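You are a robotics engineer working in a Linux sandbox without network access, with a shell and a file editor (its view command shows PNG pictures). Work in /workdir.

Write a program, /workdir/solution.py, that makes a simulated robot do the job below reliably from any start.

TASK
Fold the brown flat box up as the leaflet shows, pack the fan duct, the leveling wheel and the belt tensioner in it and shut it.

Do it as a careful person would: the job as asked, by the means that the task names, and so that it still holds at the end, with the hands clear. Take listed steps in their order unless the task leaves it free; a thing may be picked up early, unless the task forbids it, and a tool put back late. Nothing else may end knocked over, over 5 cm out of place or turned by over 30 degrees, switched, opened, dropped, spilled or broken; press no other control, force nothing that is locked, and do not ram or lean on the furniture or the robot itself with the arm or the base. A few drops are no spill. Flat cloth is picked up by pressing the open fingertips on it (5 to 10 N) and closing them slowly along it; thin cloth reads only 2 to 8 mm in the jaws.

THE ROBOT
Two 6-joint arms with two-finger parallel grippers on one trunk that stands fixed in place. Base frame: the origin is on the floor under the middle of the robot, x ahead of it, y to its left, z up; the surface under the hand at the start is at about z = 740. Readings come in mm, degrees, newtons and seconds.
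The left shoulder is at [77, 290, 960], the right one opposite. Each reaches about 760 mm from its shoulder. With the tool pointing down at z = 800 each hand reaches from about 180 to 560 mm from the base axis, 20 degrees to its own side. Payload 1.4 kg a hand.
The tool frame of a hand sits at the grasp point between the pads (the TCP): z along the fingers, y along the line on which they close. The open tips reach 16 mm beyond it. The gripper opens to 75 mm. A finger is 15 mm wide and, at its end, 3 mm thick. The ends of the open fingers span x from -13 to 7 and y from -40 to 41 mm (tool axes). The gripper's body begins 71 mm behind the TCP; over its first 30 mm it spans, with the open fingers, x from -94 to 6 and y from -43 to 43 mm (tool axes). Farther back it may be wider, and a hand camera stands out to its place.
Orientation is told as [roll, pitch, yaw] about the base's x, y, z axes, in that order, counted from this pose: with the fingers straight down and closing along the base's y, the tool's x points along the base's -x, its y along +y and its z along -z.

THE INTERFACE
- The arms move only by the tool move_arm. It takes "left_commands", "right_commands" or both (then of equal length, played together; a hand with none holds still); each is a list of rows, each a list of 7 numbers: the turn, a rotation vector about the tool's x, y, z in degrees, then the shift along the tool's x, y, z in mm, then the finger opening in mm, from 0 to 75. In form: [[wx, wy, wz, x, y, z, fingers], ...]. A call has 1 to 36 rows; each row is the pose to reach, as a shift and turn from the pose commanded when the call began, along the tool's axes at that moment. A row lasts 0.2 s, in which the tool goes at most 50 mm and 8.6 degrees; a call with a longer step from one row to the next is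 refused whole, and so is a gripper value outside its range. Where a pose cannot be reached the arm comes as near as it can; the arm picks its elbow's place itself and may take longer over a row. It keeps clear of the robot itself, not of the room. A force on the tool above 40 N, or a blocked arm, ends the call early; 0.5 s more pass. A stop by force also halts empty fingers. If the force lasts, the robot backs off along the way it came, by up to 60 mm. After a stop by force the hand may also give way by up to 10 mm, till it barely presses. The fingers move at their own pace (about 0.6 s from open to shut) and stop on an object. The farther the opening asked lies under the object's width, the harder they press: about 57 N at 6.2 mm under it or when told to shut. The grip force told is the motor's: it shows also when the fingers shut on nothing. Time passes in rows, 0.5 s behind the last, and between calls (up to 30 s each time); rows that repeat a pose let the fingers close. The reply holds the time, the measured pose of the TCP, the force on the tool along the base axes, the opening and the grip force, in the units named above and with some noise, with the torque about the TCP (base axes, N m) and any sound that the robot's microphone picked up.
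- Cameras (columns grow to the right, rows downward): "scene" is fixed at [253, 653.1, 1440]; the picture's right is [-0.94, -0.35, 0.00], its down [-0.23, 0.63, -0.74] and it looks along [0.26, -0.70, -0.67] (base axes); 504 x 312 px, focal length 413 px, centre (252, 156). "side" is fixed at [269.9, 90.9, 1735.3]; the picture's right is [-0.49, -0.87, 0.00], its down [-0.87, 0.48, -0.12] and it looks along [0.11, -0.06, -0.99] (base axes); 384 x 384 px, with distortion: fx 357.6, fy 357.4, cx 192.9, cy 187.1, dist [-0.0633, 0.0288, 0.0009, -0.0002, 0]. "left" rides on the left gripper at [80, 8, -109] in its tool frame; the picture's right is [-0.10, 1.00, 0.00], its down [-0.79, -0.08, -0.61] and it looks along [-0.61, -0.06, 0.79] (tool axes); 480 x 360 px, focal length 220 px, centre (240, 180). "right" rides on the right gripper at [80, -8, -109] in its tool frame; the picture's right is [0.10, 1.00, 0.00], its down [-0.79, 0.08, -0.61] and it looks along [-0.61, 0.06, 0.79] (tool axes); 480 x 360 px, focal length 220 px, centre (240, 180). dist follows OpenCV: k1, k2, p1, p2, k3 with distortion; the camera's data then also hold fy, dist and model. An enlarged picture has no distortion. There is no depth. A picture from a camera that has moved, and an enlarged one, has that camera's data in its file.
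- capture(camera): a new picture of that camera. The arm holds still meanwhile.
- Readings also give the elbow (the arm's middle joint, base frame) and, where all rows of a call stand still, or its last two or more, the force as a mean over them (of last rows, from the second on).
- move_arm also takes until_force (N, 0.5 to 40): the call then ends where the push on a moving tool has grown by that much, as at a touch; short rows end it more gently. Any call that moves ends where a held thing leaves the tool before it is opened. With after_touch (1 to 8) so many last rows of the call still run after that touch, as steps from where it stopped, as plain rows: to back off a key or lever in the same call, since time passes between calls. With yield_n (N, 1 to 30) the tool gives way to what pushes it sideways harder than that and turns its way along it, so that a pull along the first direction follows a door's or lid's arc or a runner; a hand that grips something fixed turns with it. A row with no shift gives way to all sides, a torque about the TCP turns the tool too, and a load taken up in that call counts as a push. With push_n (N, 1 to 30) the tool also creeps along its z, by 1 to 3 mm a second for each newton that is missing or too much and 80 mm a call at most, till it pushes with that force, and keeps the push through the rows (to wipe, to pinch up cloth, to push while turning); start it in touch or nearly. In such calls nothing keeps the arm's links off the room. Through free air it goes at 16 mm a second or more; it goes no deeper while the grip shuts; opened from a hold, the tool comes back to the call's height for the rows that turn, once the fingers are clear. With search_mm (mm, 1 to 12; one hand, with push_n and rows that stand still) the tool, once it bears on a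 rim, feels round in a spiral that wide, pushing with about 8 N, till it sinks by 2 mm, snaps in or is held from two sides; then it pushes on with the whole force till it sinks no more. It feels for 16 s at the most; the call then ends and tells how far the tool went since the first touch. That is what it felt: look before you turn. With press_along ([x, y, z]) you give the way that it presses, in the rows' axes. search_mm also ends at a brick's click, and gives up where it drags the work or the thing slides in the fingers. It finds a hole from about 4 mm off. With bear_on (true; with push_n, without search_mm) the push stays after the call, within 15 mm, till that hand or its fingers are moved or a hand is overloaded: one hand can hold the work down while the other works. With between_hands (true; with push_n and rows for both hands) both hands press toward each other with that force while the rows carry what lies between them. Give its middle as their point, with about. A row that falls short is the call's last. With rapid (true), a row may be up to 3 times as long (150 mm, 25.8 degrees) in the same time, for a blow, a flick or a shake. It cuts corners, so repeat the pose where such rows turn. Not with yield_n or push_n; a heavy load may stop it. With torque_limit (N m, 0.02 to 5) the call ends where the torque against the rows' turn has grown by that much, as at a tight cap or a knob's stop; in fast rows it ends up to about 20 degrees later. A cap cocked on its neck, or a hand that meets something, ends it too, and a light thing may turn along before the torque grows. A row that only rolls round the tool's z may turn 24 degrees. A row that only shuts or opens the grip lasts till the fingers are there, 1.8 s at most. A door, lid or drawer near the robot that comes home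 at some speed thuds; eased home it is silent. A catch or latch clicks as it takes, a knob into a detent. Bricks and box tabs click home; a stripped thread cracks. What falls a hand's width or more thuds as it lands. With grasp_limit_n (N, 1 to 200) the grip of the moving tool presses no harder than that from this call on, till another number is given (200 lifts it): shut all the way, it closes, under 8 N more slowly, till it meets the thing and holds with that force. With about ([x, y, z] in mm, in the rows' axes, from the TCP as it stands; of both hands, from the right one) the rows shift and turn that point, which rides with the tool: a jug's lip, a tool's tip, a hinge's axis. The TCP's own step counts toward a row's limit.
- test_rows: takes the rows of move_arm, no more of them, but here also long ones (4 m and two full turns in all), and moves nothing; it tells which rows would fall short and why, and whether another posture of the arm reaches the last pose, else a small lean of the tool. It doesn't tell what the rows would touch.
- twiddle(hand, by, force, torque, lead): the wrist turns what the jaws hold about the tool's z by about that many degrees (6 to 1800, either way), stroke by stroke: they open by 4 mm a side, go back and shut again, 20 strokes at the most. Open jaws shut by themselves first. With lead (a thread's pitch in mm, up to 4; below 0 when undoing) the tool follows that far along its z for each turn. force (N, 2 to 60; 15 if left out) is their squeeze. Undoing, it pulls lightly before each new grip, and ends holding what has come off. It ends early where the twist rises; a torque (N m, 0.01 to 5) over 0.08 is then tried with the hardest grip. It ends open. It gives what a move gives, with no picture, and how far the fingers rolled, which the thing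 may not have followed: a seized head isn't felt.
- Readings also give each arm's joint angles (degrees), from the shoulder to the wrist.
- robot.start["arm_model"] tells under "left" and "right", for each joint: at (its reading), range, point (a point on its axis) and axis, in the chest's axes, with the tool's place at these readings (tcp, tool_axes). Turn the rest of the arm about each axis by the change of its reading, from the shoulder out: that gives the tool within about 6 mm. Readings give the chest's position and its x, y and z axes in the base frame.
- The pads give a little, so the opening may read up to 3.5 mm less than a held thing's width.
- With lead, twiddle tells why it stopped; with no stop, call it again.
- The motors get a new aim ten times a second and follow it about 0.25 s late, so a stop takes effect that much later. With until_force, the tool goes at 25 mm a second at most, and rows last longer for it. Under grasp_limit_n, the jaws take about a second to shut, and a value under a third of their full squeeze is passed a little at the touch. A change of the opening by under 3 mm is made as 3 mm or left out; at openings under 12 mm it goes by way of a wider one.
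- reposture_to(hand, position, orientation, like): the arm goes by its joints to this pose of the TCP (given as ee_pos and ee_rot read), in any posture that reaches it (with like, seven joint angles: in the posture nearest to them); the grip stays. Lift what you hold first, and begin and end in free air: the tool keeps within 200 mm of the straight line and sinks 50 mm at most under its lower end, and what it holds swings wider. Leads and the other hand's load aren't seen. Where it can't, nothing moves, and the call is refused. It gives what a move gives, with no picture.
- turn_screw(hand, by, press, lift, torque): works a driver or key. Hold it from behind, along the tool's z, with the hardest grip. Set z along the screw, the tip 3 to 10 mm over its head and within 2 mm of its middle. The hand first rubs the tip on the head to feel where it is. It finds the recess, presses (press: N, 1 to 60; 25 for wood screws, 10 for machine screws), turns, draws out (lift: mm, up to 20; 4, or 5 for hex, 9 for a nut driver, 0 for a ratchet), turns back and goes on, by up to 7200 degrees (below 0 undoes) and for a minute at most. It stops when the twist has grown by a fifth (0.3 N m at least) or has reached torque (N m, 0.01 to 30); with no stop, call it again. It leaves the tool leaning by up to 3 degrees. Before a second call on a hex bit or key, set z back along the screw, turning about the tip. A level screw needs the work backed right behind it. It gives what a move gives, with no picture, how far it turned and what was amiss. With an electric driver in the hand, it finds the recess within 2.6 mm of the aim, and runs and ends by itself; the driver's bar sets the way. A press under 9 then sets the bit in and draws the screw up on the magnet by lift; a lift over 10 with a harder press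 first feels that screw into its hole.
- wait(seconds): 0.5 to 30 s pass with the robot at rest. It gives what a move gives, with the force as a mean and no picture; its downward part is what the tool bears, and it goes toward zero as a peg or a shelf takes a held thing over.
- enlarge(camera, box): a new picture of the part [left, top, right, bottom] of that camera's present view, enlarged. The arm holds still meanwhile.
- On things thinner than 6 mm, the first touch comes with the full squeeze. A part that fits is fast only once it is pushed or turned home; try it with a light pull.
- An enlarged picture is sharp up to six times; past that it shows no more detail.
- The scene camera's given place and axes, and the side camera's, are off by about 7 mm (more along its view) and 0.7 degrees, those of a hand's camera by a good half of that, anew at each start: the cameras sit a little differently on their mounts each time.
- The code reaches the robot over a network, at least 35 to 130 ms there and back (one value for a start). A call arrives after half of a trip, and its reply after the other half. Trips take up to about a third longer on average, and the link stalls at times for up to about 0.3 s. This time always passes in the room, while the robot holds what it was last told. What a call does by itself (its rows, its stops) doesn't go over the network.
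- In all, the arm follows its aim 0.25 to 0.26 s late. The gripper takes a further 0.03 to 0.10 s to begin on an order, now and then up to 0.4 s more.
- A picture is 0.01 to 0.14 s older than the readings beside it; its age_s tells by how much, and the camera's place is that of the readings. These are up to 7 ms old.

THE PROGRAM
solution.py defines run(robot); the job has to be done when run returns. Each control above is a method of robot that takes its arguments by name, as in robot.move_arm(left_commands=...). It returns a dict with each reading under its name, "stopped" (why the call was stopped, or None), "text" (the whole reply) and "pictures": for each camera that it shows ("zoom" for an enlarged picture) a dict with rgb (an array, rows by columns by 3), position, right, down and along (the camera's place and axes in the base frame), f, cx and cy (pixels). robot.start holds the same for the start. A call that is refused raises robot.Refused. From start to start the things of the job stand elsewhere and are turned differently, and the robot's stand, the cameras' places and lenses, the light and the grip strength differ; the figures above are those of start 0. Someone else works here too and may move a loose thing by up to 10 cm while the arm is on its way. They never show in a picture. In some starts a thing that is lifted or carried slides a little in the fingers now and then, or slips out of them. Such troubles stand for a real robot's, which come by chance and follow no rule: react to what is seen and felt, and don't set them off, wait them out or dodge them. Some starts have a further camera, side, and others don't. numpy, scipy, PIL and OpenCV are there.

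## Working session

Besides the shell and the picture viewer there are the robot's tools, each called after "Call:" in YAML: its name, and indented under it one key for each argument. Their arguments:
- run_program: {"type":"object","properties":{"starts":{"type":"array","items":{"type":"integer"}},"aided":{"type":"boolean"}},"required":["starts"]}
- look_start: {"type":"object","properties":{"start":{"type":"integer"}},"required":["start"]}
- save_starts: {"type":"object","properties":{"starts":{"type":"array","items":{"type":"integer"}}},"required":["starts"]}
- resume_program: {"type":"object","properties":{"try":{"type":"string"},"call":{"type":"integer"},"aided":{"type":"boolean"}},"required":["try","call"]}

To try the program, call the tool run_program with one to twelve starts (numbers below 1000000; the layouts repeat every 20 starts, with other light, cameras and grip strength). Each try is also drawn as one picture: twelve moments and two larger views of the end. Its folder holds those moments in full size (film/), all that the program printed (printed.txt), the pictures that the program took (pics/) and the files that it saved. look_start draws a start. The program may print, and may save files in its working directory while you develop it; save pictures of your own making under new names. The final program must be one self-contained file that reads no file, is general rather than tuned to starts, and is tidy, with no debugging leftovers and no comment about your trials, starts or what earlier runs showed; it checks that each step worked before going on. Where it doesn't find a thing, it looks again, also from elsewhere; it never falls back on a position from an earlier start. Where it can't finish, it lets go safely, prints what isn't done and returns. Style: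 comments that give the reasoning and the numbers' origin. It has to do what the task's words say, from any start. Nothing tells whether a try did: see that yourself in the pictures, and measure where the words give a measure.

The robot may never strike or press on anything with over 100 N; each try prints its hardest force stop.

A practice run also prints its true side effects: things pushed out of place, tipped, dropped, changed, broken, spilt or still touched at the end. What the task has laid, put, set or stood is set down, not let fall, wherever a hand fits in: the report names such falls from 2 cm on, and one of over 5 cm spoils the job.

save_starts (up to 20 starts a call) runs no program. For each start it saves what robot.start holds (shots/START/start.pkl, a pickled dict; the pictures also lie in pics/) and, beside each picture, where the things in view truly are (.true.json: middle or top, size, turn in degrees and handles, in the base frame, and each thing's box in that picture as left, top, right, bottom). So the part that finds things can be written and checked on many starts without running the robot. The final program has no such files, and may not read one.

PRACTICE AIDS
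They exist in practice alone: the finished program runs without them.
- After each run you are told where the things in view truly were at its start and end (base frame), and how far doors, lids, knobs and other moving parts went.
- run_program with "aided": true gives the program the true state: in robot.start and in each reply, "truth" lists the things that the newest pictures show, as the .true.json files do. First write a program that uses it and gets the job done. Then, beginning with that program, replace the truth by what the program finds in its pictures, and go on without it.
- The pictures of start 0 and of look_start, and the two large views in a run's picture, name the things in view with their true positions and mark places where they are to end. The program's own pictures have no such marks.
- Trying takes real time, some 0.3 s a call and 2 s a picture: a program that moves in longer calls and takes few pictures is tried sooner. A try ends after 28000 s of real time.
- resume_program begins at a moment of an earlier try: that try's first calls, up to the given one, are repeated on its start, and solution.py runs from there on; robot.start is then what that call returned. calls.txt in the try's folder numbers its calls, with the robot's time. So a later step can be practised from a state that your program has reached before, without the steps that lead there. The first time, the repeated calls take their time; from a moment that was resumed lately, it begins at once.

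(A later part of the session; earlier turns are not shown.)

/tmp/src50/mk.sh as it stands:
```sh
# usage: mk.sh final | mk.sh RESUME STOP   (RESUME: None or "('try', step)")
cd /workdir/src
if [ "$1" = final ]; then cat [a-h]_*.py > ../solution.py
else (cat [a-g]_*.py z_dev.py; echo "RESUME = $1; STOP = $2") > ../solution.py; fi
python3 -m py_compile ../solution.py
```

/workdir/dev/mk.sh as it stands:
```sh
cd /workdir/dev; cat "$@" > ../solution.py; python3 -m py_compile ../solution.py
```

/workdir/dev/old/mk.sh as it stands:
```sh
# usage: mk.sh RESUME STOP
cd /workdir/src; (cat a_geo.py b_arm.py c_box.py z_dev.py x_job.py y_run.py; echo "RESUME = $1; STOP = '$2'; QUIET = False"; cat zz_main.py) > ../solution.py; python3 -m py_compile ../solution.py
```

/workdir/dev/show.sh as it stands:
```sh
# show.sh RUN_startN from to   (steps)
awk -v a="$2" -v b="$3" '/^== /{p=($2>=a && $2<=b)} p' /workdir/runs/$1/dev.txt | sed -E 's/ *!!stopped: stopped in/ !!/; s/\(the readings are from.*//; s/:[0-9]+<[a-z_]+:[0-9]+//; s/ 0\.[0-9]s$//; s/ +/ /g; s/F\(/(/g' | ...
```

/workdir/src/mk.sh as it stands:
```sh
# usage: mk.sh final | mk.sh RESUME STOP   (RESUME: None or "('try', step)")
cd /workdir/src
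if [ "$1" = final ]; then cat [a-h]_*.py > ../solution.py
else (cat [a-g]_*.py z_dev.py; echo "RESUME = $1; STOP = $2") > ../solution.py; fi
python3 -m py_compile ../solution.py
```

```bash
cd /workdir && sh src/mk.sh None None && wc solution.py
```

```text
 1670 10918 86534 solution.py
```

Call:
run_program:
  starts: [0,2,12,13]
  aided: true

```text
start 0: the program ran to its end; ended at 511 s after 265 calls; force stops 0; side effects: none; picture: runs/053_start0/film.png
truly, at the start (base frame, mm): brown flat box middle [347.0, 92.0, 741.0], turned -83.0 degrees; fan duct middle [334.0, -163.0, 753.0], turned -74.0 degrees; brown flat box inside top [349.0, 92.0, 743.0], turned -83.0 degrees; leveling wheel middle [412.0, -148.0, 753.0], turned -80.0 degrees; belt tensioner middle [491.0, -134.0, 753.0], turned -88.0 degrees; spares tray middle [412.0, -148.0, 744.0], turned -80.0 degrees; brown flat box left side middle [335.0, 195.0, 741.0], turned to 0.0 degrees (shut 90.0, open 0.0); brown flat box front wall middle [260.0, 82.0, 741.0], turned to -0.0 degrees (shut 90.0, open 0.0); brown flat box left front ear middle [245.0, 184.0, 741.0], turned to -0.0 degrees (shut 90.0, open 0.0); brown flat box wall top middle [235.0, 79.0, 741.0], turned to -0.0 degrees (shut 90.0, open 0.0); brown flat box inner wall middle [211.0, 76.0, 741.0], turned to 0.0 degrees (shut 90.0, open 0.0); brown flat box left back ear middle [422.0, 205.0, 741.0], turned to 0.0 degrees (shut 90.0, open 0.0); brown flat box back wall middle [435.0, 103.0, 741.0], turned to -0.0 degrees (shut 90.0, open 0.0); brown flat box right side middle [360.0, -10.0, 741.0], turned to 0.0 degrees (shut 90.0, open 0.0); brown flat box right front ear middle [270.0, -21.0, 741.0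], turned to -0.0 degrees (shut 90.0, open 0.0); brown flat box right back ear middle [447.0, 1.0, 741.0], turned to 0.0 degrees (shut 90.0, open 0.0)
truly, at the end (base frame, mm): brown flat box middle [373.0, 141.0, 741.0], turned 18.0 degrees; fan duct middle [331.0, 152.0, 752.0], turned 18.0 degrees; brown flat box inside top [372.0, 142.0, 743.0], turned 18.0 degrees; leveling wheel middle [397.0, 176.0, 752.0], turned -26.0 degrees; belt tensioner middle [378.0, 122.0, 752.0], turned 18.0 degrees; spares tray middle [412.0, -148.0, 744.0], turned -80.0 degrees; brown flat box left front ear middle [341.0, 63.0, 763.0], turned to 89.5 degrees (shut 90.0, open 0.0); brown flat box back wall middle [352.0, 205.0, 763.0], turned to 87.3 degrees (shut 90.0, open 0.0); brown flat box wall top middle [392.0, 80.0, 784.0], turned to 92.8 degrees (shut 90.0, open 0.0); brown flat box right back ear middle [407.0, 218.0, 762.0], turned to 89.4 degrees (shut 90.0, open 0.0); brown flat box front wall middle [393.0, 77.0, 763.0], turned to 89.3 degrees (shut 90.0, open 0.0); brown flat box inner wall middle [391.0, 84.0, 763.0], turned to 86.2 degrees (shut 90.0, open 0.0); brown flat box lid flap middle [390.0, 88.0, 761.0], turned to 84.0 degrees (shut 90.0, open 0.0); brown flat box lid middle [371.0, 147.0, 781.0], turned to 95.5 degrees (shut 90.0, open 0.0); brown flat box left side middle [295.0, 115.0, 763.0], turned to 89.7 degrees (shut 90.0, open 0.0); brown flat box right front ear middle [444.0, 97.0, 762.0], turned to 89.6 degrees (shut 90.0, open 0.0)
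truly, parts that move: brown flat box left side turns from 90 (shut) to 0 (open) degrees: 0 at the start, -0.1 to 140.3 on the way, 89.7 at the end; brown flat box front wall turns from 90 (shut) to 0 (open) degrees: -0 at the start, -0 to 90.8 on the way, 89.3 at the end; brown flat box left front ear turns from 90 (shut) to 0 (open) degrees: -0 at the start, -12.4 to 138.4 on the way, 89.5 at the end; brown flat box wall top turns from 90 (shut) to 0 (open) degrees: -0 at the start, -0 to 96.8 on the way, 92.8 at the end; brown flat box inner wall turns from 90 (shut) to 0 (open) degrees: 0 at the start, -1.4 to 110.2 on the way, 86.2 at the end; brown flat box left back ear turns from 90 (shut) to 0 (open) degrees: 0 at the start, -12.4 to 150.9 on the way, 89.3 at the end; brown flat box back wall turns from 90 (shut) to 0 (open) degrees: -0 at the start, -0.7 to 88.8 on the way, 87.3 at the end; brown flat box right side turns from 90 (shut) to 0 (open) degrees: 0 at the start, -0.1 to 138.9 on the way, 91 at the end
The box is folded, packed and shut.

start 2: the program ran to its end; ended at 63 s after 43 calls; force stops 0; side effects: none; picture: runs/053_start2/film.png
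truly, at the start (base frame, mm): brown flat box middle [417.0, 220.0, 741.0], turned -79.0 degrees; fan duct middle [458.0, -70.0, 753.0], turned -61.0 degrees; brown flat box inside top [419.0, 220.0, 743.0], turned -79.0 degrees; leveling wheel middle [532.0, -38.0, 753.0], turned -67.0 degrees; belt tensioner middle [605.0, -7.0, 753.0], turned -75.0 degrees; folded green t-shirt middle [380.0, -528.0, 750.0], turned -1.0 degrees; brown flat box inner wall middle [282.0, 193.0, 741.0], turned to 0.0 degrees (shut 90.0, open 0.0); brown flat box wall top middle [306.0, 198.0, 741.0], turned to -0.0 degrees (shut 90.0, open 0.0); brown flat box front wall middle [331.0, 202.0, 741.0], turned to -0.0 degrees (shut 90.0, open 0.0); brown flat box right front ear middle [349.0, 101.0, 741.0], turned to -0.0 degrees (shut 90.0, open 0.0); brown flat box left front ear middle [308.0, 303.0, 741.0], turned to -0.0 degrees (shut 90.0, open 0.0); brown flat box right side middle [437.0, 118.0, 741.0], turned to 0.0 degrees (shut 90.0, open 0.0); brown flat box left side middle [397.0, 321.0, 741.0], turned to 0.0 degrees (shut 90.0, open 0.0); brown flat box back wall middle [504.0, 237.0, 741.0], turned to -0.0 degrees (shut 90.0, open 0.0); brown flat box right back ear middle [523.0, 136.0, 741.0], turned to 0.0 degrees (shut 90.0, open 0.0); brown flat box left back ear middle [483.0, 338.0, 741.0], turned to 0.0 degrees (shut 90.0, open 0.0)
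truly, at the end (base frame, mm): brown flat box middle [417.0, 220.0, 741.0], turned -79.0 degrees; fan duct middle [458.0, -70.0, 753.0], turned -61.0 degrees; brown flat box inside top [419.0, 220.0, 743.0], turned -79.0 degrees; leveling wheel middle [532.0, -38.0, 753.0], turned -67.0 degrees; belt tensioner middle [605.0, -7.0, 753.0], turned -75.0 degrees; brown flat box left front ear middle [308.0, 303.0, 741.0], turned to -0.0 degrees (shut 90.0, open 0.0); brown flat box left side middle [397.0, 321.0, 741.0], turned to 0.0 degrees (shut 90.0, open 0.0); brown flat box left back ear middle [483.0, 338.0, 741.0], turned to 0.0 degrees (shut 90.0, open 0.0); spares tray middle [532.0, -38.0, 744.0], turned -67.0 degrees; brown flat box front wall middle [331.0, 202.0, 741.0], turned to -0.0 degrees (shut 90.0, open 0.0); brown flat box wall top middle [306.0, 198.0, 741.0], turned to -0.0 degrees (shut 90.0, open 0.0); brown flat box inner wall middle [282.0, 193.0, 741.0], turned to 0.0 degrees (shut 90.0, open 0.0); brown flat box right front ear middle [349.0, 101.0, 741.0], turned to -0.0 degrees (shut 90.0, open 0.0); brown flat box back wall middle [504.0, 237.0, 741.0], turned to -0.0 degrees (shut 90.0, open 0.0); brown flat box right side middle [437.0, 118.0, 741.0], turned to 0.0 degrees (shut 90.0, open 0.0); brown flat box left lid wing middle [570.0, 345.0, 741.0], turned to 0.0 degrees (shut 90.0, open 0.0)
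truly, parts that move: brown flat box inner wall turns from 90 (shut) to 0 (open) degrees: 0 at the start, 0 to 0 on the way, 0 at the end; brown flat box wall top turns from 90 (shut) to 0 (open) degrees: -0 at the start, -0 to -0 on the way, -0 at the end; brown flat box front wall turns from 90 (shut) to 0 (open) degrees: -0 at the start, -0 to -0 on the way, -0 at the end; brown flat box right front ear turns from 90 (shut) to 0 (open) degrees: -0 at the start, -0 to -0 on the way, -0 at the end; brown flat box left front ear turns from 90 (shut) to 0 (open) degrees: -0 at the start, -0 to -0 on the way, -0 at the end; brown flat box right side turns from 90 (shut) to 0 (open) degrees: 0 at the start, 0 to 0 on the way, 0 at the end; brown flat box left side turns from 90 (shut) to 0 (open) degrees: 0 at the start, 0 to 0 on the way, 0 at the end; brown flat box back wall turns from 90 (shut) to 0 (open) degrees: -0 at the start, -0 to -0 on the way, -0 at the end
start the left side: the box is not where it was
start the left side: stopped in row 13 (right hand): the arm was blocked; the commanded pose is now the measured one
start the left side: the box is not where it was
start the left side: stopped in row 13 (right hand): the arm was blocked; the commanded pose is now the measured one
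start the left side: the box is not where it was
Not done: could not start the left side.

start 12: the program ran to its end; ended at 239 s after 161 calls; force stops 0; side effects: none; picture: runs/053_start12/film.png
truly, at the start (base frame, mm): brown flat box middle [404.0, 107.0, 741.0], turned -117.0 degrees; fan duct middle [384.0, -174.0, 753.0], turned -92.0 degrees; brown flat box inside top [406.0, 106.0, 743.0], turned -117.0 degrees; leveling wheel middle [463.0, -185.0, 753.0], turned -98.0 degrees; belt tensioner middle [542.0, -197.0, 753.0], turned -106.0 degrees; brown flat box right front ear middle [277.0, 56.0, 741.0], turned to -0.0 degrees (shut 90.0, open 0.0); brown flat box front wall middle [326.0, 147.0, 741.0], turned to -0.0 degrees (shut 90.0, open 0.0); brown flat box wall top middle [304.0, 158.0, 741.0], turned to -0.0 degrees (shut 90.0, open 0.0); brown flat box inner wall middle [282.0, 170.0, 741.0], turned to 0.0 degrees (shut 90.0, open 0.0); brown flat box right side middle [357.0, 15.0, 741.0], turned to 0.0 degrees (shut 90.0, open 0.0); brown flat box left front ear middle [371.0, 240.0, 741.0], turned to -0.0 degrees (shut 90.0, open 0.0); brown flat box right back ear middle [436.0, -25.0, 741.0], turned to 0.0 degrees (shut 90.0, open 0.0); brown flat box back wall middle [483.0, 67.0, 741.0], turned to -0.0 degrees (shut 90.0, open 0.0); brown flat box left side middle [452.0, 199.0, 741.0], turned to 0.0 degrees (shut 90.0, open 0.0); spares tray middle [463.0, -185.0, 744.0], turned -98.0 degrees; brown flat box left back ear middle [529.0, 158.0, 741.0], turned to 0.0 degrees (shut 90.0, open 0.0)
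truly, at the end (base frame, mm): brown flat box middle [359.0, 152.0, 742.0], turned -11.0 degrees; fan duct middle [384.0, -174.0, 753.0], turned -92.0 degrees; brown flat box inside top [360.0, 154.0, 743.0], turned -11.0 degrees; leveling wheel middle [463.0, -185.0, 753.0], turned -98.0 degrees; belt tensioner middle [542.0, -197.0, 753.0], turned -106.0 degrees; brown flat box left lid wing middle [301.0, 340.0, 742.0], turned to 1.3 degrees (shut 90.0, open 0.0); spares tray middle [463.0, -185.0, 744.0], turned -98.0 degrees; brown flat box lid flap middle [406.0, 397.0, 742.0], turned to -0.0 degrees (shut 90.0, open 0.0); brown flat box lid middle [392.0, 320.0, 741.0], turned to 0.0 degrees (shut 90.0, open 0.0); brown flat box left back ear middle [308.0, 227.0, 769.0], turned to 87.8 degrees (shut 90.0, open 0.0); brown flat box inner wall middle [334.0, 17.0, 742.0], turned to -0.0 degrees (shut 90.0, open 0.0); brown flat box wall top middle [338.0, 41.0, 742.0], turned to -0.0 degrees (shut 90.0, open 0.0); brown flat box back wall middle [376.0, 239.0, 741.0], turned to -0.0 degrees (shut 90.0, open 0.0); brown flat box right front ear middle [409.0, 75.0, 770.0], turned to 82.9 degrees (shut 90.0, open 0.0); brown flat box front wall middle [343.0, 65.0, 742.0], turned to 0.3 degrees (shut 90.0, open 0.0); brown flat box right lid wing middle [483.0, 305.0, 742.0], turned to 0.0 degrees (shut 90.0, open 0.0)
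truly, parts that move: brown flat box right front ear turns from 90 (shut) to 0 (open) degrees: -0 at the start, -10.7 to 145.8 on the way, 82.9 at the end; brown flat box front wall turns from 90 (shut) to 0 (open) degrees: -0 at the start, -0 to 3.2 on the way, 0.3 at the end; brown flat box wall top turns from 90 (shut) to 0 (open) degrees: -0 at the start, -0 to -0 on the way, -0 at the end; brown flat box inner wall turns from 90 (shut) to 0 (open) degrees: 0 at the start, 0 to 0 on the way, -0 at the end; brown flat box right side turns from 90 (shut) to 0 (open) degrees: 0 at the start, -0.1 to 139.5 on the way, 71.4 at the end; brown flat box left front ear turns from 90 (shut) to 0 (open) degrees: -0 at the start, -10.1 to 1.5 on the way, 1.5 at the end; brown flat box right back ear turns from 90 (shut) to 0 (open) degrees: 0 at the start, -10.6 to 150.2 on the way, 85.4 at the end; brown flat box back wall turns from 90 (shut) to 0 (open) degrees: -0 at the start, -0.2 to 14 on the way, -0 at the end
fold the left front ear in: row 2 (row 2: the arm would meet the robot's body; short by 21.0 mm and 0.0 degrees)
fold the left front ear in: row 5 (row 5: the arm would meet the robot's body; short by 22.0 mm and 0.0 degrees)
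fold the left front ear in: row 2 (row 2: the arm would meet the robot's body; short by 20.0 mm and 0.0 degrees)
fold the left front ear in: row 4 (row 4: the arm would meet the robot's body; short by 9.0 mm and 0.0 degrees)
fold the left front ear in: row 5 (row 5: the arm would meet the robot's body; short by 20.0 mm and 0.0 degrees)
Not done: could not fold the left front ear in.

start 13: the program ran to its end; ended at 552 s after 305 calls; force stops 0; side effects: none; picture: runs/053_start13/film.png
truly, at the start (base frame, mm): brown flat box middle [328.0, 144.0, 741.0], turned -58.0 degrees; fan duct middle [364.0, -107.0, 753.0], turned -103.0 degrees; brown flat box inside top [329.0, 145.0, 743.0], turned -58.0 degrees; leveling wheel middle [440.0, -133.0, 753.0], turned -109.0 degrees; belt tensioner middle [515.0, -159.0, 753.0], turned -117.0 degrees; spares tray middle [440.0, -133.0, 744.0], turned -109.0 degrees; brown flat box right front ear middle [306.0, 9.0, 741.0], turned to -0.0 degrees (shut 90.0, open 0.0); brown flat box front wall middle [253.0, 97.0, 741.0], turned to -0.0 degrees (shut 90.0, open 0.0); brown flat box right side middle [383.0, 57.0, 741.0], turned to 0.0 degrees (shut 90.0, open 0.0); brown flat box wall top middle [232.0, 84.0, 741.0], turned to -0.0 degrees (shut 90.0, open 0.0); brown flat box left side middle [273.0, 232.0, 741.0], turned to 0.0 degrees (shut 90.0, open 0.0); brown flat box back wall middle [403.0, 191.0, 741.0], turned to -0.0 degrees (shut 90.0, open 0.0); brown flat box left front ear middle [197.0, 184.0, 741.0], turned to -0.0 degrees (shut 90.0, open 0.0); brown flat box inner wall middle [211.0, 71.0, 741.0], turned to 0.0 degrees (shut 90.0, open 0.0); brown flat box left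 back ear middle [347.0, 278.0, 741.0], turned to 0.0 degrees (shut 90.0, open 0.0); brown flat box right back ear middle [457.0, 104.0, 741.0], turned to 0.0 degrees (shut 90.0, open 0.0)
truly, at the end (base frame, mm): brown flat box middle [363.0, 150.0, 742.0], turned -11.0 degrees; fan duct middle [364.0, -107.0, 753.0], turned -103.0 degrees; brown flat box inside top [364.0, 151.0, 743.0], turned -11.0 degrees; leveling wheel middle [440.0, -133.0, 753.0], turned -109.0 degrees; belt tensioner middle [515.0, -159.0, 753.0], turned -117.0 degrees; spares tray middle [440.0, -133.0, 744.0], turned -109.0 degrees; brown flat box left lid wing middle [305.0, 338.0, 747.0], turned to 0.9 degrees (shut 90.0, open 0.0); brown flat box lid flap middle [411.0, 395.0, 751.0], turned to -0.0 degrees (shut 90.0, open 0.0); brown flat box lid middle [396.0, 318.0, 747.0], turned to -0.8 degrees (shut 90.0, open 0.0); brown flat box inner wall middle [339.0, 23.0, 762.0], turned to -0.2 degrees (shut 90.0, open 0.0); brown flat box left back ear middle [313.0, 226.0, 769.0], turned to 85.3 degrees (shut 90.0, open 0.0); brown flat box wall top middle [342.0, 40.0, 744.0], turned to 46.1 degrees (shut 90.0, open 0.0); brown flat box back wall middle [380.0, 236.0, 743.0], turned to 3.6 degrees (shut 90.0, open 0.0); brown flat box right front ear middle [409.0, 65.0, 767.0], turned to 65.0 degrees (shut 90.0, open 0.0); brown flat box front wall middle [346.0, 63.0, 742.0], turned to -0.0 degrees (shut 90.0, open 0.0); brown flat box right lid wing middle [488.0, 302.0, 748.0], turned to 1.0 degrees (shut 90.0, open 0.0)
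truly, parts that move: brown flat box right front ear turns from 90 (shut) to 0 (open) degrees: -0 at the start, -14 to 143.2 on the way, 65 at the end; brown flat box front wall turns from 90 (shut) to 0 (open) degrees: -0 at the start, -0.1 to 12.5 on the way, -0 at the end; brown flat box right side turns from 90 (shut) to 0 (open) degrees: 0 at the start, -0.1 to 141.1 on the way, 78.9 at the end; brown flat box wall top turns from 90 (shut) to 0 (open) degrees: -0 at the start, -0 to 92.6 on the way, 46.1 at the end; brown flat box left side turns from 90 (shut) to 0 (open) degrees: 0 at the start, 0 to 139.9 on the way, 72.8 at the end; brown flat box back wall turns from 90 (shut) to 0 (open) degrees: -0 at the start, -0.1 to 18.6 on the way, 3.6 at the end; brown flat box left front ear turns from 90 (shut) to 0 (open) degrees: -0 at the start, -11.5 to 138.5 on the way, 78.5 at the end; brown flat box inner wall turns from 90 (shut) to 0 (open) degrees: 0 at the start, -0.2 to 14.7 on the way, -0.2 at the end
lock the front wall: not yet
lock the front wall: not yet
lock the front wall: not yet
lock the front wall: not yet
lock the front wall: not yet
Not done: could not lock the front wall.
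```

View /workdir/runs/053_start0/film.png

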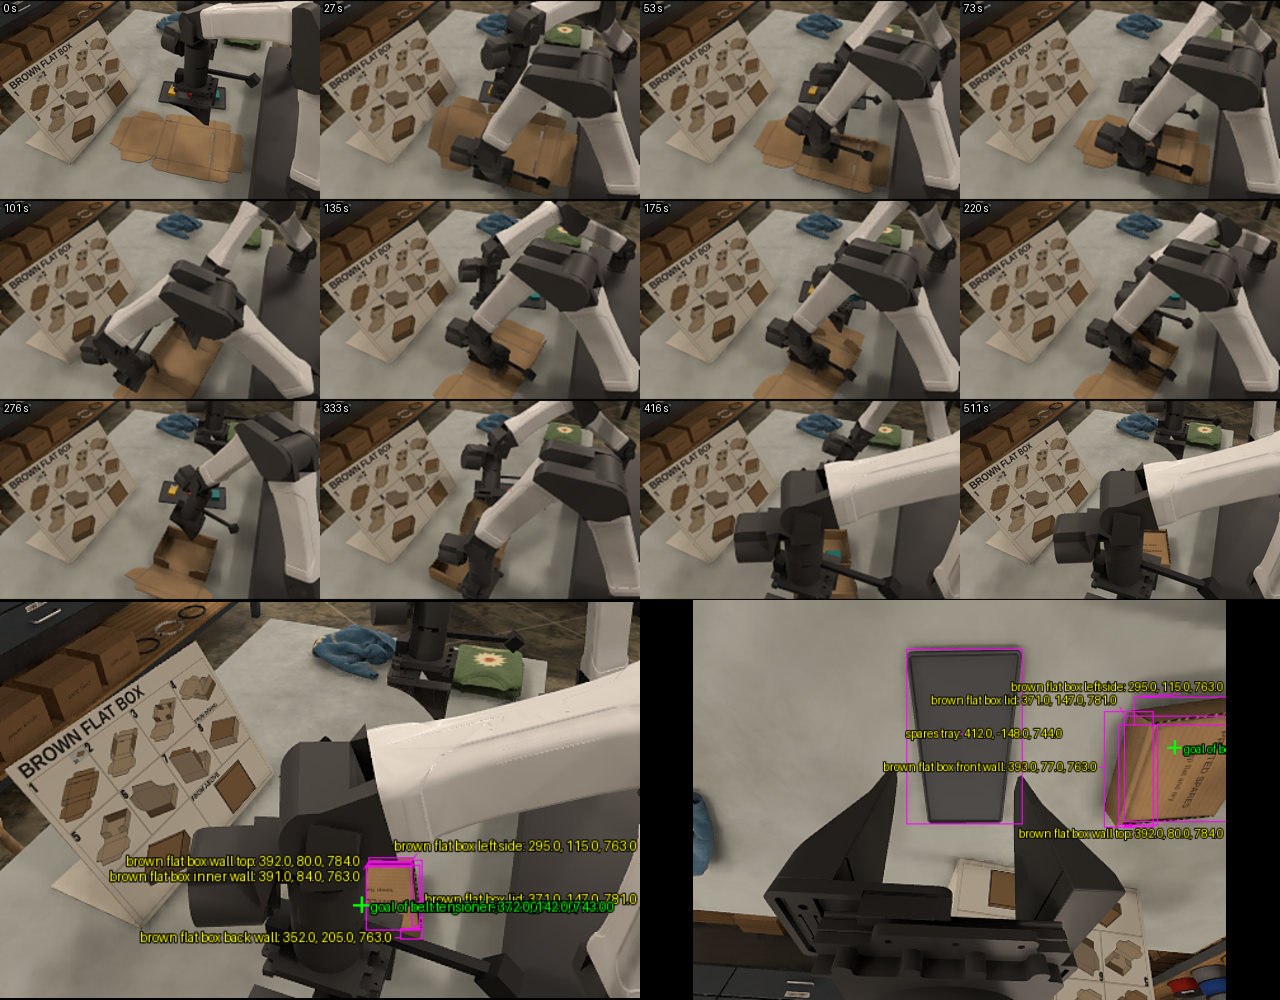

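```bash
cd /workdir && head -3 runs/053_start2/dev.txt | cut -c1-200; sh dev/show.sh 053_start2 0 1 200; echo; sh dev/show.sh 053_start12 7 7 200 | head -30
```

```text
  1   0 calibrate:604<survey:949  | box(417 220 11 0) duct(458 -70 753 29 0) wheel(532 -38 753 23 0) tensioner(605 -7 753 15 0)
  2   2 travel:885<survey:951  L(290 250 195) g75 F(4 -2 2) 
  5   6 travel:885<survey:953  R(-32 -300 193) g75 F(2 -0 0) 
== 0 start the left side (call 8)
 10 15 travel L(13 96 71) g0 (-2 -1 1) R(-3 -99 69) g0 (-4 -2 1) 
 12 LOOK lr FAILED [sc 5 n 151 sh 0.51 su 10] [sc 21 n 159 sh 0.54 su 6] at(415 226 13) err(-1 6 2)
PRINT start the left side: the box is not where it was
 13 17 let_go:899 L(16 117 119) g20 (-2 -2 -1) 
 14 19 let_go:899 R(-1 -119 115) g20 (5 4 0) 
 15 22 travel R(-169 -360 184) g75 (-4 -0 -2) !! row 13 (right hand): the arm was blocked; the commanded pose is now the measured one 
PRINT start the left side: stopped in row 13 (right hand): the arm was blocked; the commanded pose is now the measured one
 16 24 let_go:899 L(20 138 166) g40 (-2 -0 -1) 
 17 25 let_go:899 R(-160 -359 246) g75 (-5 -1 -3) 
 18 27 travel R(-155 -359 200) g75 (-0 1 1) 
 19 29 travel L(-38 9 224) g74 (3 -1 1) 
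 21 LOOK lr [sc 276 n 304 sh 0.92 su 1] at(417 225 12) err(1 5 1)
 23 33 travel L(10 97 72) g0 (-3 0 0) R(4 -99 72) g0 (5 2 -1) 
 25 LOOK lr FAILED [sc -14 n 134 sh 0.48 su 2] [sc -21 n 136 sh 0.47 su 3] at(417 225 12) err(1 5 1)
PRINT start the left side: the box is not where it was
 26 36 let_go:899 L(13 117 119) g20 (-3 -1 -1) 
 27 37 let_go:899 R(8 -120 128) g20 (1 0 -2) 
 28 41 travel R(-159 -356 187) g75 (-5 -2 -4) !! row 13 (right hand): the arm was blocked; the commanded pose is now the measured one 
PRINT start the left side: stopped in row 13 (right hand): the arm was blocked; the commanded pose is now the measured one
 29 42 let_go:899 L(18 139 168) g40 (2 0 -1) 
 30 44 let_go:899 R(-154 -357 244) g75 (-1 1 -3) 
 31 46 travel R(-156 -359 198) g75 (-2 -1 -1) 
 32 48 travel L(-38 10 226) g75 (2 -1 1) 
 34 LOOK lr [sc 271 n 302 sh 0.91 su 0] at(418 225 12) err(2 5 1)
 36 52 travel L(11 96 71) g0 (-2 -0 0) R(1 -101 75) g0 (0 -0 -0) 
 38 LOOK lr FAILED [sc -22 n 135 sh 0.46 su 4] [sc -0 n 148 sh 0.50 su 8] at(418 225 12) err(2 5 1)
PRINT start the left side: the box is not where it was
PRINT Not done: could not start the left side.
 39 54 let_go:899 L(14 116 119) g20 (-6 -1 -0) 
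 40 55 let_go:899 R(11 -121 134) g20 (-3 -1 -0) 
 41 57 travel L(-81 217 221) g75 (3 -0 2) 
 42 60 travel R(-154 -358 196) g75 (1 1 -0) 
 43 63 
END {'IW': 0, 'WT': 0, 'FW': 0, 'RFE': 0, 'LFE': 0, 'RS': 0, 'LS': 0, 'BW': 0, 'RBE': 0, 'LBE': 0, 'LW': 0, 'RW': 0, 'LID': 0}

== 7 fold the left front ear in (call 105)
106 166 travel L(24 26 68) g0 (-0 0 -1) R(-110 101 73) g0 (4 1 0) 
108 LOOK lr [sc 216 n 253 sh 0.80 su 1] at(356 157 78) err(5 1 0)
109 168 ear_in:1192 L(24 24 22) g0 (-0 0 1) R(-107 102 44) g0 (5 -0 -0) !!right hand out of reach, approached as far as the arm can: row 4 (row 4: the arm would meet the robot's body; short by 7.0 mm 
110 168 ear_in:1192 L(24 24 20) g0 (-0 -0 1) R(-107 102 44) g0 (-0 -0 2) !!right hand out of reach, approached as far as the arm can: row 2 (row 2: the arm would meet the robot's body; short by 21.0 m
PRINT fold the left front ear in: row 2 (row 2: the arm would meet the robot's body; short by 21.0 mm and 0.0 degrees)
111 170 let_go:899 L(45 25 68) g20 (-0 -0 -3) 
112 172 let_go:899 R(-130 113 91) g20 (3 -1 -1) 
113 175 travel R(-331 -41 193) g75 (-0 1 0) 
114 176 anchor 
115 178 travel L(-6 40 225) g75 (0 -0 -0) 
117 LOOK lr [sc 365 n 375 sh 0.91 su 5] at(356 157 78) err(5 1 0) LS 73/73 LFE -1/-1
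118 181 travel L(25 24 71) g0 (-1 6 0) R(-108 102 75) g0 (0 -0 1) 
120 LOOK lr [sc 210 n 254 sh 0.78 su 1] at(357 157 78) err(5 0 0)
121 183 ear_in:1192 L(26 23 20) g0 (1 0 2) R(-107 103 39) g0 (-0 0 -0) !!right hand out of reach, approached as far as the arm can: row 5 (row 5: the arm would meet the robot's body; short by 22.0 mm 
PRINT fold the left front ear in: row 5 (row 5: the arm would meet the robot's body; short by 22.0 mm and 0.0 degrees)
122 184 let_go:899 L(47 23 68) g20 (-1 1 -2) 
123 186 let_go:899 R(-108 103 38) g20 (-1 -0 -1) !!right hand out of reach, approached as far as the arm can: row 3 (row 3: the arm would meet the robot's body; short by 26.0 mm and 0.0 degrees) 
124 189 travel R(-331 -44 192) g75 (3 -4 -1) 
125 190 anchor 
126 192 travel L(-6 40 226) g75 (1 4 -2) 
128 LOOK lr [sc 357 n 370 sh 0.90 su 3] at(356 157 78) err(5 1 -0) LS 73/73 LFE -1/-1
129 196 travel L(24 25 72) g0 (-1 1 2) R(-109 100 77) g0 (-1 0 2) 
131 LOOK lr [sc 216 n 257 sh 0.79 su 1] at(356 157 78) err(5 1 0)
132 197 ear_in:1192 L(25 24 22) g0 (-0 0 1) R(-108 102 44) g0 (-5 0 2) !!right hand out of reach, approached as far as the arm can: row 4 (row 4: the arm would meet the robot's body; short by 8.0 mm a
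133 198 ear_in:1192 L(24 25 19) g0 (1 -4 -2) R(-108 102 43) g0 (-0 0 1) !!right hand out of reach, approached as far as the arm can: row 2 (row 2: the arm would meet the robot's body; short by 20.0 mm
PRINT fold the left front ear in: row 2 (row 2: the arm would meet the robot's body; short by 20.0 mm and 0.0 degrees)
134 200 let_go:899 L(47 24 68) g20 (-0 -1 -1) 
135 201 let_go:899 R(-130 112 88) g20 (3 -1 -1) 
136 204 travel R(-330 -44 193) g75 (-1 -0 -4) 
```

```bash
cd /workdir && cat src/d_eyes.py
```

```text
# ---------------------------------------------------------------- seeing the box

SLOTS = [[(-63.5, y), (-58.5, y), (-58.5, y + 35), (-63.5, y + 35)] for y in (27, -62)]
BROWN = 0.45            # log(red/blue) of the card, over that of the table, under any light


def solid(points):
    """The planes (outward normal, offset) of the convex body round these points."""
    return np.unique(ConvexHull(points).equations.round(6), axis=0)


def block(x, y, z):
    return [(a, b, c) for a in x for b in y for c in z]


def hand_solids(gap, margin):
    """Fingers, body, camera and wrist in the tool frame, grown by a margin."""
    fingers = [block((-5, 7), (s * gap / 2, s * (gap / 2 + 3)), (TIP,))
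               + block((-50, 7), (s * gap / 2, s * (gap / 2 + 9)), (-14,))
               + block((-95, 7), (s * gap / 2, s * (gap / 2 + 28)), (-58, -72)) for s in (1, -1)]
    rest = [block((-95, 7), (-52, 52), (-66, -135)), block((0, 100), (-30, 30), (-89, -135)),
            block((-86, -2), (-42, 42), (-135, -290))]
    return [solid(part) - [0, 0, 0, margin] for part in fingers + rest]


def moved(planes, T):
    return planes @ inv(T)


def cast(eye, rays, solids):
    """For each ray and solid, how far along the ray it is met (inf where it is missed)."""
    planes = np.vstack(solids)
    firsts = np.cumsum([0] + [len(s) for s in solids[:-1]])
    slope = rays @ planes[:, :3].T + 1e-9
    t = -(planes[:, :3] @ eye + planes[:, 3]) / slope
    enter = np.maximum.reduceat(np.where(slope < 0, t, 0), firsts, axis=1)
    leave = np.minimum.reduceat(np.where(slope > 0, t, np.inf), firsts, axis=1)
    return np.where(enter < leave, enter, np.inf)


def rim_points():
    """Rows of (panel, x, y, outward x, outward y) every 5 mm along all outlines of the blank."""
    rows = []
    outlines = [(k, PANELS[name][3], 1) for k, name in enumerate(PANELS)] + [(0, slot, -1) for slot in SLOTS]
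    for k, outline, outward in outlines:
        corners = np.array(outline, float)
        outward *= np.sign(cv2.contourArea(np.float32(corners), True))
        for a, b in zip(corners, np.roll(corners, -1, 0)):
            n = int(round(np.linalg.norm(b - a) / 5 - 0.2))
            along = unit(b - a)
            rows += [(k, *(a + (b - a) * (i + 0.5) / n), outward * along[1], -outward * along[0]) for i in range(n)]
    return np.array(rows)


RIM = rim_points()
RIM_PANEL = RIM[:, 0].astype(int)
SOLIDS = [solid([(x, y, z) for x, y in PANELS[name][3] for z in (0, CARD)]) for name in PANELS]


def rim_at(angles, inset=0):
    """The rim points, so many mm in from the edges, in the box frame."""
    motions = np.array(list(folded(angles).values()))[RIM_PANEL]
    return (motions[:, :3, :2] @ (RIM[:, 1:3] - inset * RIM[:, 3:])[..., None])[..., 0] + motions[:, :3, 3]


def hangs_on(name, crease):
    return name is not None and (name == crease or hangs_on(PANELS[name][0], crease))


HANGS = np.array([[hangs_on(name, crease) for crease in CREASES] for name in PANELS])


def camera_pose(data):
    return pose(data['position'], frame(data['along'], data['right']))


def table_colour(data):
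    """The table's log colour. It fills most of a first picture, and no large thing there is richer in blue."""
    pixels = np.log(cv2.blur(data['rgb'], (5, 5)).reshape(-1, 3) + 6.0)
    return np.median(pixels[pixels[:, 2] > np.percentile(pixels[:, 2], 70)], axis=0)


class Picture:
    """A hand camera's picture in log colours over the table's, and how the hands stood when it was taken."""

    def __init__(self, data, hand, hands, mount, white):
        self.hand, self.rgb = hand, data['rgb']
        self.f, self.centre = data['f'], np.array([data['cx'], data['cy']]) - 0.5
        self.readings = {h: (camera_pose(data) @ inv(mount) if h == hand else hands.read(h),
                             hands.arm[h].sway(hands.joints(h))) for h in HANDS}
        self.level = np.log(cv2.GaussianBlur(np.float32(self.rgb), (0, 0), 0.6) + 6) - np.float32(white)
        self.light = self.level[..., 1]
        self.brown = self.level[..., 0] - self.level[..., 2]
        hue, self.saturation, _ = cv2.split(cv2.cvtColor(cv2.GaussianBlur(np.exp(self.level), (0, 0), 0.7), cv2.COLOR_RGB2HSV))
        self.hue = (hue + 60) % 360 - 60
        self.solids = {h: hand_solids(hands.gap(h), 3 if h == hand else 12) for h in HANDS}
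        del self.solids[hand][3:]       # a camera sees neither itself nor its wrist

    def project(self, camera, points):
        p = apply(inv(camera), points)
        return self.centre + self.f * p[..., :2] / np.maximum(p[..., 2:], 1), p[..., 2]

    def rays(self, camera, pixels):
        """Directions through the pixels, of unit length along the camera's axis."""
        return np.c_[(pixels - self.centre) / self.f, np.ones(len(pixels))] @ camera[:3, :3].T

    def ground(self, camera, pixels, height):
        """The points at this height over the table that the pixels show."""
        rays = self.rays(camera, pixels)
        return camera[:3, 3] + rays * (TABLE + height - camera[2, 3]) / np.minimum(rays[:, 2:], -0.01)

    def holds(self, pixels, margin):
        return ((pixels > margin) & (pixels < np.array(self.light.shape[::-1]) - 1 - margin)).all(-1)


def steps_along(image, pixels, normals, reach):
    """By how much the image falls, from 2 pixels before to 2 pixels after, at each half pixel of each normal."""
    way = np.arange(-reach, reach + 0.25, 0.5)[None, :, None] * normals[:, None]
    profiles = sum(cv2.remap(image, np.float32((pixels + aside * normals[:, ::-1] * [1, -1])[:, None] + way), None,
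                             cv2.INTER_LINEAR, borderMode=cv2.BORDER_REPLICATE) for aside in (-2, 0, 2))
    kernel = np.float32([[1, 1, 1, 1, 0, -1, -1, -1, -1]]) / 12
    return cv2.filter2D(profiles, -1, kernel, borderType=cv2.BORDER_REPLICATE)


def edge_offsets(picture, pixels, normals, outline, reach):
    """How far along each normal the nearest fitting edge lies (inf: none within reach).

    The card's outline is a fall in brown; an edge in front of more card is only a change of light.
    """
    if not len(pixels):
        return np.zeros(0)
    brown = steps_along(picture.brown, pixels, normals, reach + 3) / (0.4 * BROWN)
    light = np.abs(steps_along(picture.light, pixels, normals, reach + 3)) / 0.15
    strength = np.where(outline[:, None], brown, light)
    before, here, after = strength[:, 5:-7], strength[:, 6:-6], strength[:, 7:-5]
    places = np.arange(-reach, reach + 0.25, 0.5) + (after - before) / np.maximum(2 * here - before - after, 1e-6) / 4
    places[(here < 1) | (here < before) | (here <= after)] = np.inf
    return places[np.arange(len(places)), np.abs(places).argmin(1)]


def renewed(belief, indices, values, doubts):
    """A belief (state, covariance) in which these entries start afresh."""
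    state, spread = belief[0].copy(), belief[1].copy()
    state[indices] = values
    spread[indices] = spread[:, indices] = 0
    spread[indices, indices] = np.square(doubts)
    return state, spread


Fit = namedtuple('Fit', 'score found share surprise belief flaws')


class Eyes:
    """A Kalman filter on the card's edges in the hand cameras' pictures.

    Its state is the box's place (x, y, yaw), the angle of each crease, and for each hand the errors by which
    it truly lies off its readings (see Arm.sway). So a look also tells how to put a finger where it is meant.
    """
    BOX = np.arange(3)
    ANGLE = {name: 3 + k for k, name in enumerate(CREASES)}
    ERROR = {h: 3 + len(CREASES) + 15 * i + np.arange(15) for i, h in enumerate(HANDS)}

    def __init__(self, robot, hands):
        self.robot, self.hands = robot, hands
        self.state = np.zeros(self.ERROR['right'][-1] + 1)
        self.spread = np.diag(np.r_[[0.3] * (3 + len(CREASES)), [1, 1, 1.5, 4, 3, 3, 10, 8, 5, *[0.5] * 6] * 2] ** 2)
        self.locked, self.pictures = set(), []
        first = robot.start['pictures']
        self.white = {h: table_colour(first[h]) for h in HANDS}
        self.given_mount = {h: inv(hands.read(h)) @ camera_pose(first[h]) for h in HANDS}
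        self.mount = dict(self.given_mount)
        for h in HANDS:
            # Where the hands start, their errors all but cancel at the TCP (to some 4 mm).
            own, shift = np.ix_(self.ERROR[h], self.ERROR[h]), hands.arm[h].sway(hands.joints(h))[:3]
            self.spread[own] = np.linalg.inv(np.linalg.inv(self.spread[own]) + shift.T @ shift / 4 ** 2)

    def box(self):
        return on_table(*self.state[self.BOX])

    def angles(self):
        return {name: self.state[k] for name, k in self.ANGLE.items()}

    def expect(self, indices, values, doubts):
        self.state, self.spread = renewed((self.state, self.spread), indices, values, doubts)

    def lock(self, angles):
        """These creases keep these angles from now on."""
        self.expect([self.ANGLE[name] for name in angles], list(angles.values()), 1)
        self.locked = set(angles)

    def true(self, hand, reading, state):
        T, sway = reading
        error = sway @ state[self.ERROR[hand]]
        return pose(T[:3, 3] + error[:3], turn(error[3:]) @ T[:3, :3])

    def tool(self, hand):
        """Where the tool truly is."""
        return self.true(hand, (self.hands.read(hand), self.hands.arm[hand].sway(self.hands.joints(hand))), self.state)

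    def reading_for(self, hand, T):
        """What the arm must read for the tool to be truly at T."""
        arm, reading = self.hands.arm[hand], T
        for _ in range(2):
            error = arm.sway(arm.posture(reading)) @ self.state[self.ERROR[hand]]
            reading = pose(T[:3, 3] - error[:3], turn(-error[3:]) @ T[:3, :3])
        return reading

    def camera(self, picture, state):
        return self.true(picture.hand, picture.readings[picture.hand], state) @ self.mount[picture.hand]

    def hands_in(self, picture, state):
        return [moved(s, self.true(h, picture.readings[h], state)) for h in HANDS for s in picture.solids[h]]

    def snap(self, *hands):
        self.pictures = [Picture(self.robot.capture(camera=h)['pictures'][h], h, self.hands, self.given_mount[h],
                                 self.white[h]) for h in hands]
        return self.pictures

    def calibrate(self, hand):
        """Shift the camera on its mount so that the wide open fingertips lie where it shows them.

        This needs a bright background; tells whether it had one.
        """
        picture, mount = self.snap(hand)[0], self.given_mount[hand]
        tips, seen = np.array([[6, s * 39.4, 15.5] for s in (1, -1)]), []
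        for left, top in np.int32(picture.project(mount, tips)[0]) - 25:
            window = cv2.resize(picture.rgb[top:top + 50, left:left + 50, 1], None, fx=4, fy=4,
                                interpolation=cv2.INTER_CUBIC)
            dark = window < np.mean(np.percentile(window, (3, 60)))
            labels = cv2.connectedComponents(np.uint8(dark))[1]
            rows, columns = np.nonzero(labels == np.argmax(np.bincount(labels[-1], dark[-1])))
            seen.append([left + (columns[rows < rows.min() + 8].mean() + 0.5) / 4 - 0.5, top + rows.min() / 4 - 0.5])

        def misfit(shift):
            return np.r_[(picture.project(pose(shift) @ mount, tips)[0] - seen).ravel(), shift / 8]
        found = least_squares(misfit, np.zeros(3))
        if found.cost < 5:
            self.mount[hand] = pose(found.x) @ mount
        return found.cost < 5

    def edges(self, picture, state):
        """The card's edges that the picture should show.

        Gives their pixels and normals, whether they are outline, and how each entry of the state shifts them.
        """
        box, camera = on_table(*state[self.BOX]), self.camera(picture, state)
        motions = np.array([box @ M for M in folded({name: state[k] for name, k in self.ANGLE.items()}).values()])
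        M = motions[RIM_PANEL]
        middle = (M[:, :3, :2] @ RIM[:, 1:3, None])[..., 0] + M[:, :3, 3] + M[:, :3, 2] * CARD / 2
        pixels, depth = picture.project(camera, middle)
        keep = picture.holds(pixels, 5) & (depth > 30)
        rim, panel, M, middle = RIM[keep], RIM_PANEL[keep], M[keep], middle[keep]
        outward = (M[:, :3, :2] @ rim[:, 3:, None])[..., 0]
        # The plane through the eye and the edge; its normal points off the card.
        across = np.cross(middle - camera[:3, 3], np.cross(M[:, :3, 2], outward))
        across *= np.sign(np.sum(across * outward, 1, keepdims=True) + 1e-9)
        across /= np.linalg.norm(across @ camera[:3, :2], axis=1, keepdims=True)
        normals = across @ camera[:3, :2]
        # Of the card's two faces, the one that stands out farther makes the edge.
        points = middle + M[:, :3, 2] * CARD / 2 * np.sign(np.sum(across * M[:, :3, 2], 1, keepdims=True))
        pixels, depth = picture.project(camera, points)
        card = [moved(s, T) for s, T in zip(SOLIDS, motions)]
        met = cast(camera[:3, 3], picture.rays(camera, pixels + 2.5 * normals), card + self.hands_in(picture, state))
        met[np.arange(len(panel)), panel] = np.inf
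        behind = met[:, :len(card)].min(1) - depth
        keep = np.isinf(met[:, len(card):]).all(1) & (behind > 10)
        panel, points, across = panel[keep], points[keep], across[keep] * picture.f / depth[keep, None]

        def twist(T):
            return np.radians(np.cross(points - T[:3, 3], across))
        slopes = np.zeros((len(points), len(state)))
        slopes[:, self.BOX] = np.c_[across[:, :2], twist(box)[:, 2]]
        for k, name in enumerate(CREASES):
            C = motions[k + 1] @ CREASE_FRAME[name]
            slopes[:, self.ANGLE[name]] = HANGS[panel, k] * (twist(C) @ -C[:3, 1])
        reading = picture.readings[picture.hand]
        slopes[:, self.ERROR[picture.hand]] = -np.c_[across, twist(self.true(picture.hand, reading, state))] @ reading[1]
        return pixels[keep], normals[keep], np.isinf(behind[keep]), slopes

    def fit(self, pictures, belief):
        """Gauss-Newton steps from a belief, with a narrowing search (pixels) for the edges."""
        state, prior = belief[0], np.linalg.inv(belief[1])
        for reach in (30, 24, 18, 12, 8, 6, 4, 3, 3):
            weight, pull, hits, kinds = prior.copy(), prior @ (belief[0] - state), [], []
            for picture in pictures:
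                pixels, normals, outline, slopes = self.edges(picture, state)
                off = np.minimum(edge_offsets(picture, pixels, normals, outline, reach), 999)
                # Inner edges are easily mistaken for one another, so they count little and only at the end.
                w = np.where(outline, 1, 0.25 * (reach <= 4)) / (1 + (2.5 * off / reach) ** 2) ** 2 / (3 + reach ** 2 / 10)
                weight += (slopes.T * w) @ slopes
                pull += slopes.T @ (w * off)
                hits, kinds = np.r_[hits, np.abs(off) < 2], np.r_[kinds, outline]
            state = state + np.linalg.solve(weight, pull)
        surprise = (state - belief[0]) @ prior @ (state - belief[0])
        score = np.sum(np.where(kinds, 2 * hits - 1, 0.75 * hits - 0.25)) - surprise / 4
        flaws = np.sum(np.where(hits, -0.3, np.where(kinds, 1, 0.4))) + surprise / 2
        return Fit(score, hits @ kinds, hits @ kinds / max(kinds.sum(), 1), surprise, (state, np.linalg.inv(weight)), flaws)

    def best_fit(self, pictures, belief, cases):
        """The fit of the case with the fewest flaws. The first case is the likeliest, so it has a start of five."""
        fits = [self.fit(pictures, renewed(belief, [self.ANGLE[name] for name in case], list(case.values()), 8))
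                for case in cases]
        return min(fits, key=lambda fit: fit.flaws - 5 * (fit is fits[0]))

    def search(self, pictures, angles, mm, deg):
        """The places within mm and deg of the last where most card falls on brown and least on the table."""
        spots = rim_at(angles, 8)[::6]
        steps = np.arange(-mm, mm + 1, 12)
        grid = np.array([(*(self.state[:2] + [a, b]), TABLE) for a in steps for b in steps])
        yaws = self.state[2] + np.arange(-deg, deg, 6)
        votes = np.zeros((len(yaws), len(grid)))
        for picture in pictures:
            card = (picture.brown > BROWN / 2) & (picture.light > -1.2)
            ballot = np.pad(np.where(card, 1, np.where(picture.light > -0.5, -3, 0)), 1)
            camera = self.camera(picture, self.state)
            for k, yaw in enumerate(yaws):
                pixels = picture.project(camera, grid[:, None] + spots @ rot(Z, yaw).T)[0] + 1.5
                column, row = np.clip(pixels, 0, np.array(ballot.shape[::-1]) - 1).astype(int).transpose(2, 0, 1)
                votes[k] += ballot[row, column].sum(1)
        places = []
        for _ in range(4):
            k, i = np.unravel_index(votes.argmax(), votes.shape)
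            places.append([*grid[i, :2], yaws[k]])
            alike = np.abs((yaws - yaws[k] + 180) % 360 - 180) < deg / 4, np.linalg.norm(grid - grid[i], axis=1) < mm / 3
            votes[np.ix_(*alike)] = -np.inf
        return places

    def look(self, hands, cases=({},), slack=1.0, stray=(132, 48)):
        """Take pictures and bring the state up to date; tells whether they show the box.

        cases are the angles that the creases just worked on may have, the likeliest first. slack is how far
        (mm) the box may have slid under the hands, and stray how far (mm, degrees) it is sought if it is gone.
        """
        pictures = self.snap(*hands)
        drift = np.zeros(len(self.state))
        drift[self.BOX] = slack, slack, slack / 2.5
        for name, k in self.ANGLE.items():
            drift[k] = 0 if name in self.locked else 0.2 + 0.015 * abs(self.state[k])     # folded card creeps
        for h in hands:
            # The errors at the tool come of play and load, and half of them are new at each pose.
            passing = self.ERROR[h][9:]
            self.state[passing] /= 2
            self.spread[passing] /= 2
            self.spread[:, passing] /= 2
            drift[passing] = np.repeat([2.2, 0.45], 3) * (1 + np.linalg.norm(self.hands.last[h + '_force']) / 15)
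        self.spread += np.diag(drift ** 2)
        belief = self.state, self.spread
        best = self.best_fit(pictures, belief, cases)
        if best.share < 0.75 or best.found < 25 or best.surprise > 40:
            places = [self.state[self.BOX]] + self.search(pictures, {**self.angles(), **cases[0]}, *stray)
            others = [self.best_fit(pictures, renewed(belief, self.BOX, place, [15, 15, 6]), cases) for place in places]
            other = max(others, key=lambda fit: fit.score)
            best = other if other.score > best.score + 5 else best
        if best.share < 0.6 or best.found < 25:
            return False
        self.state, self.spread = best.belief
        return True
```

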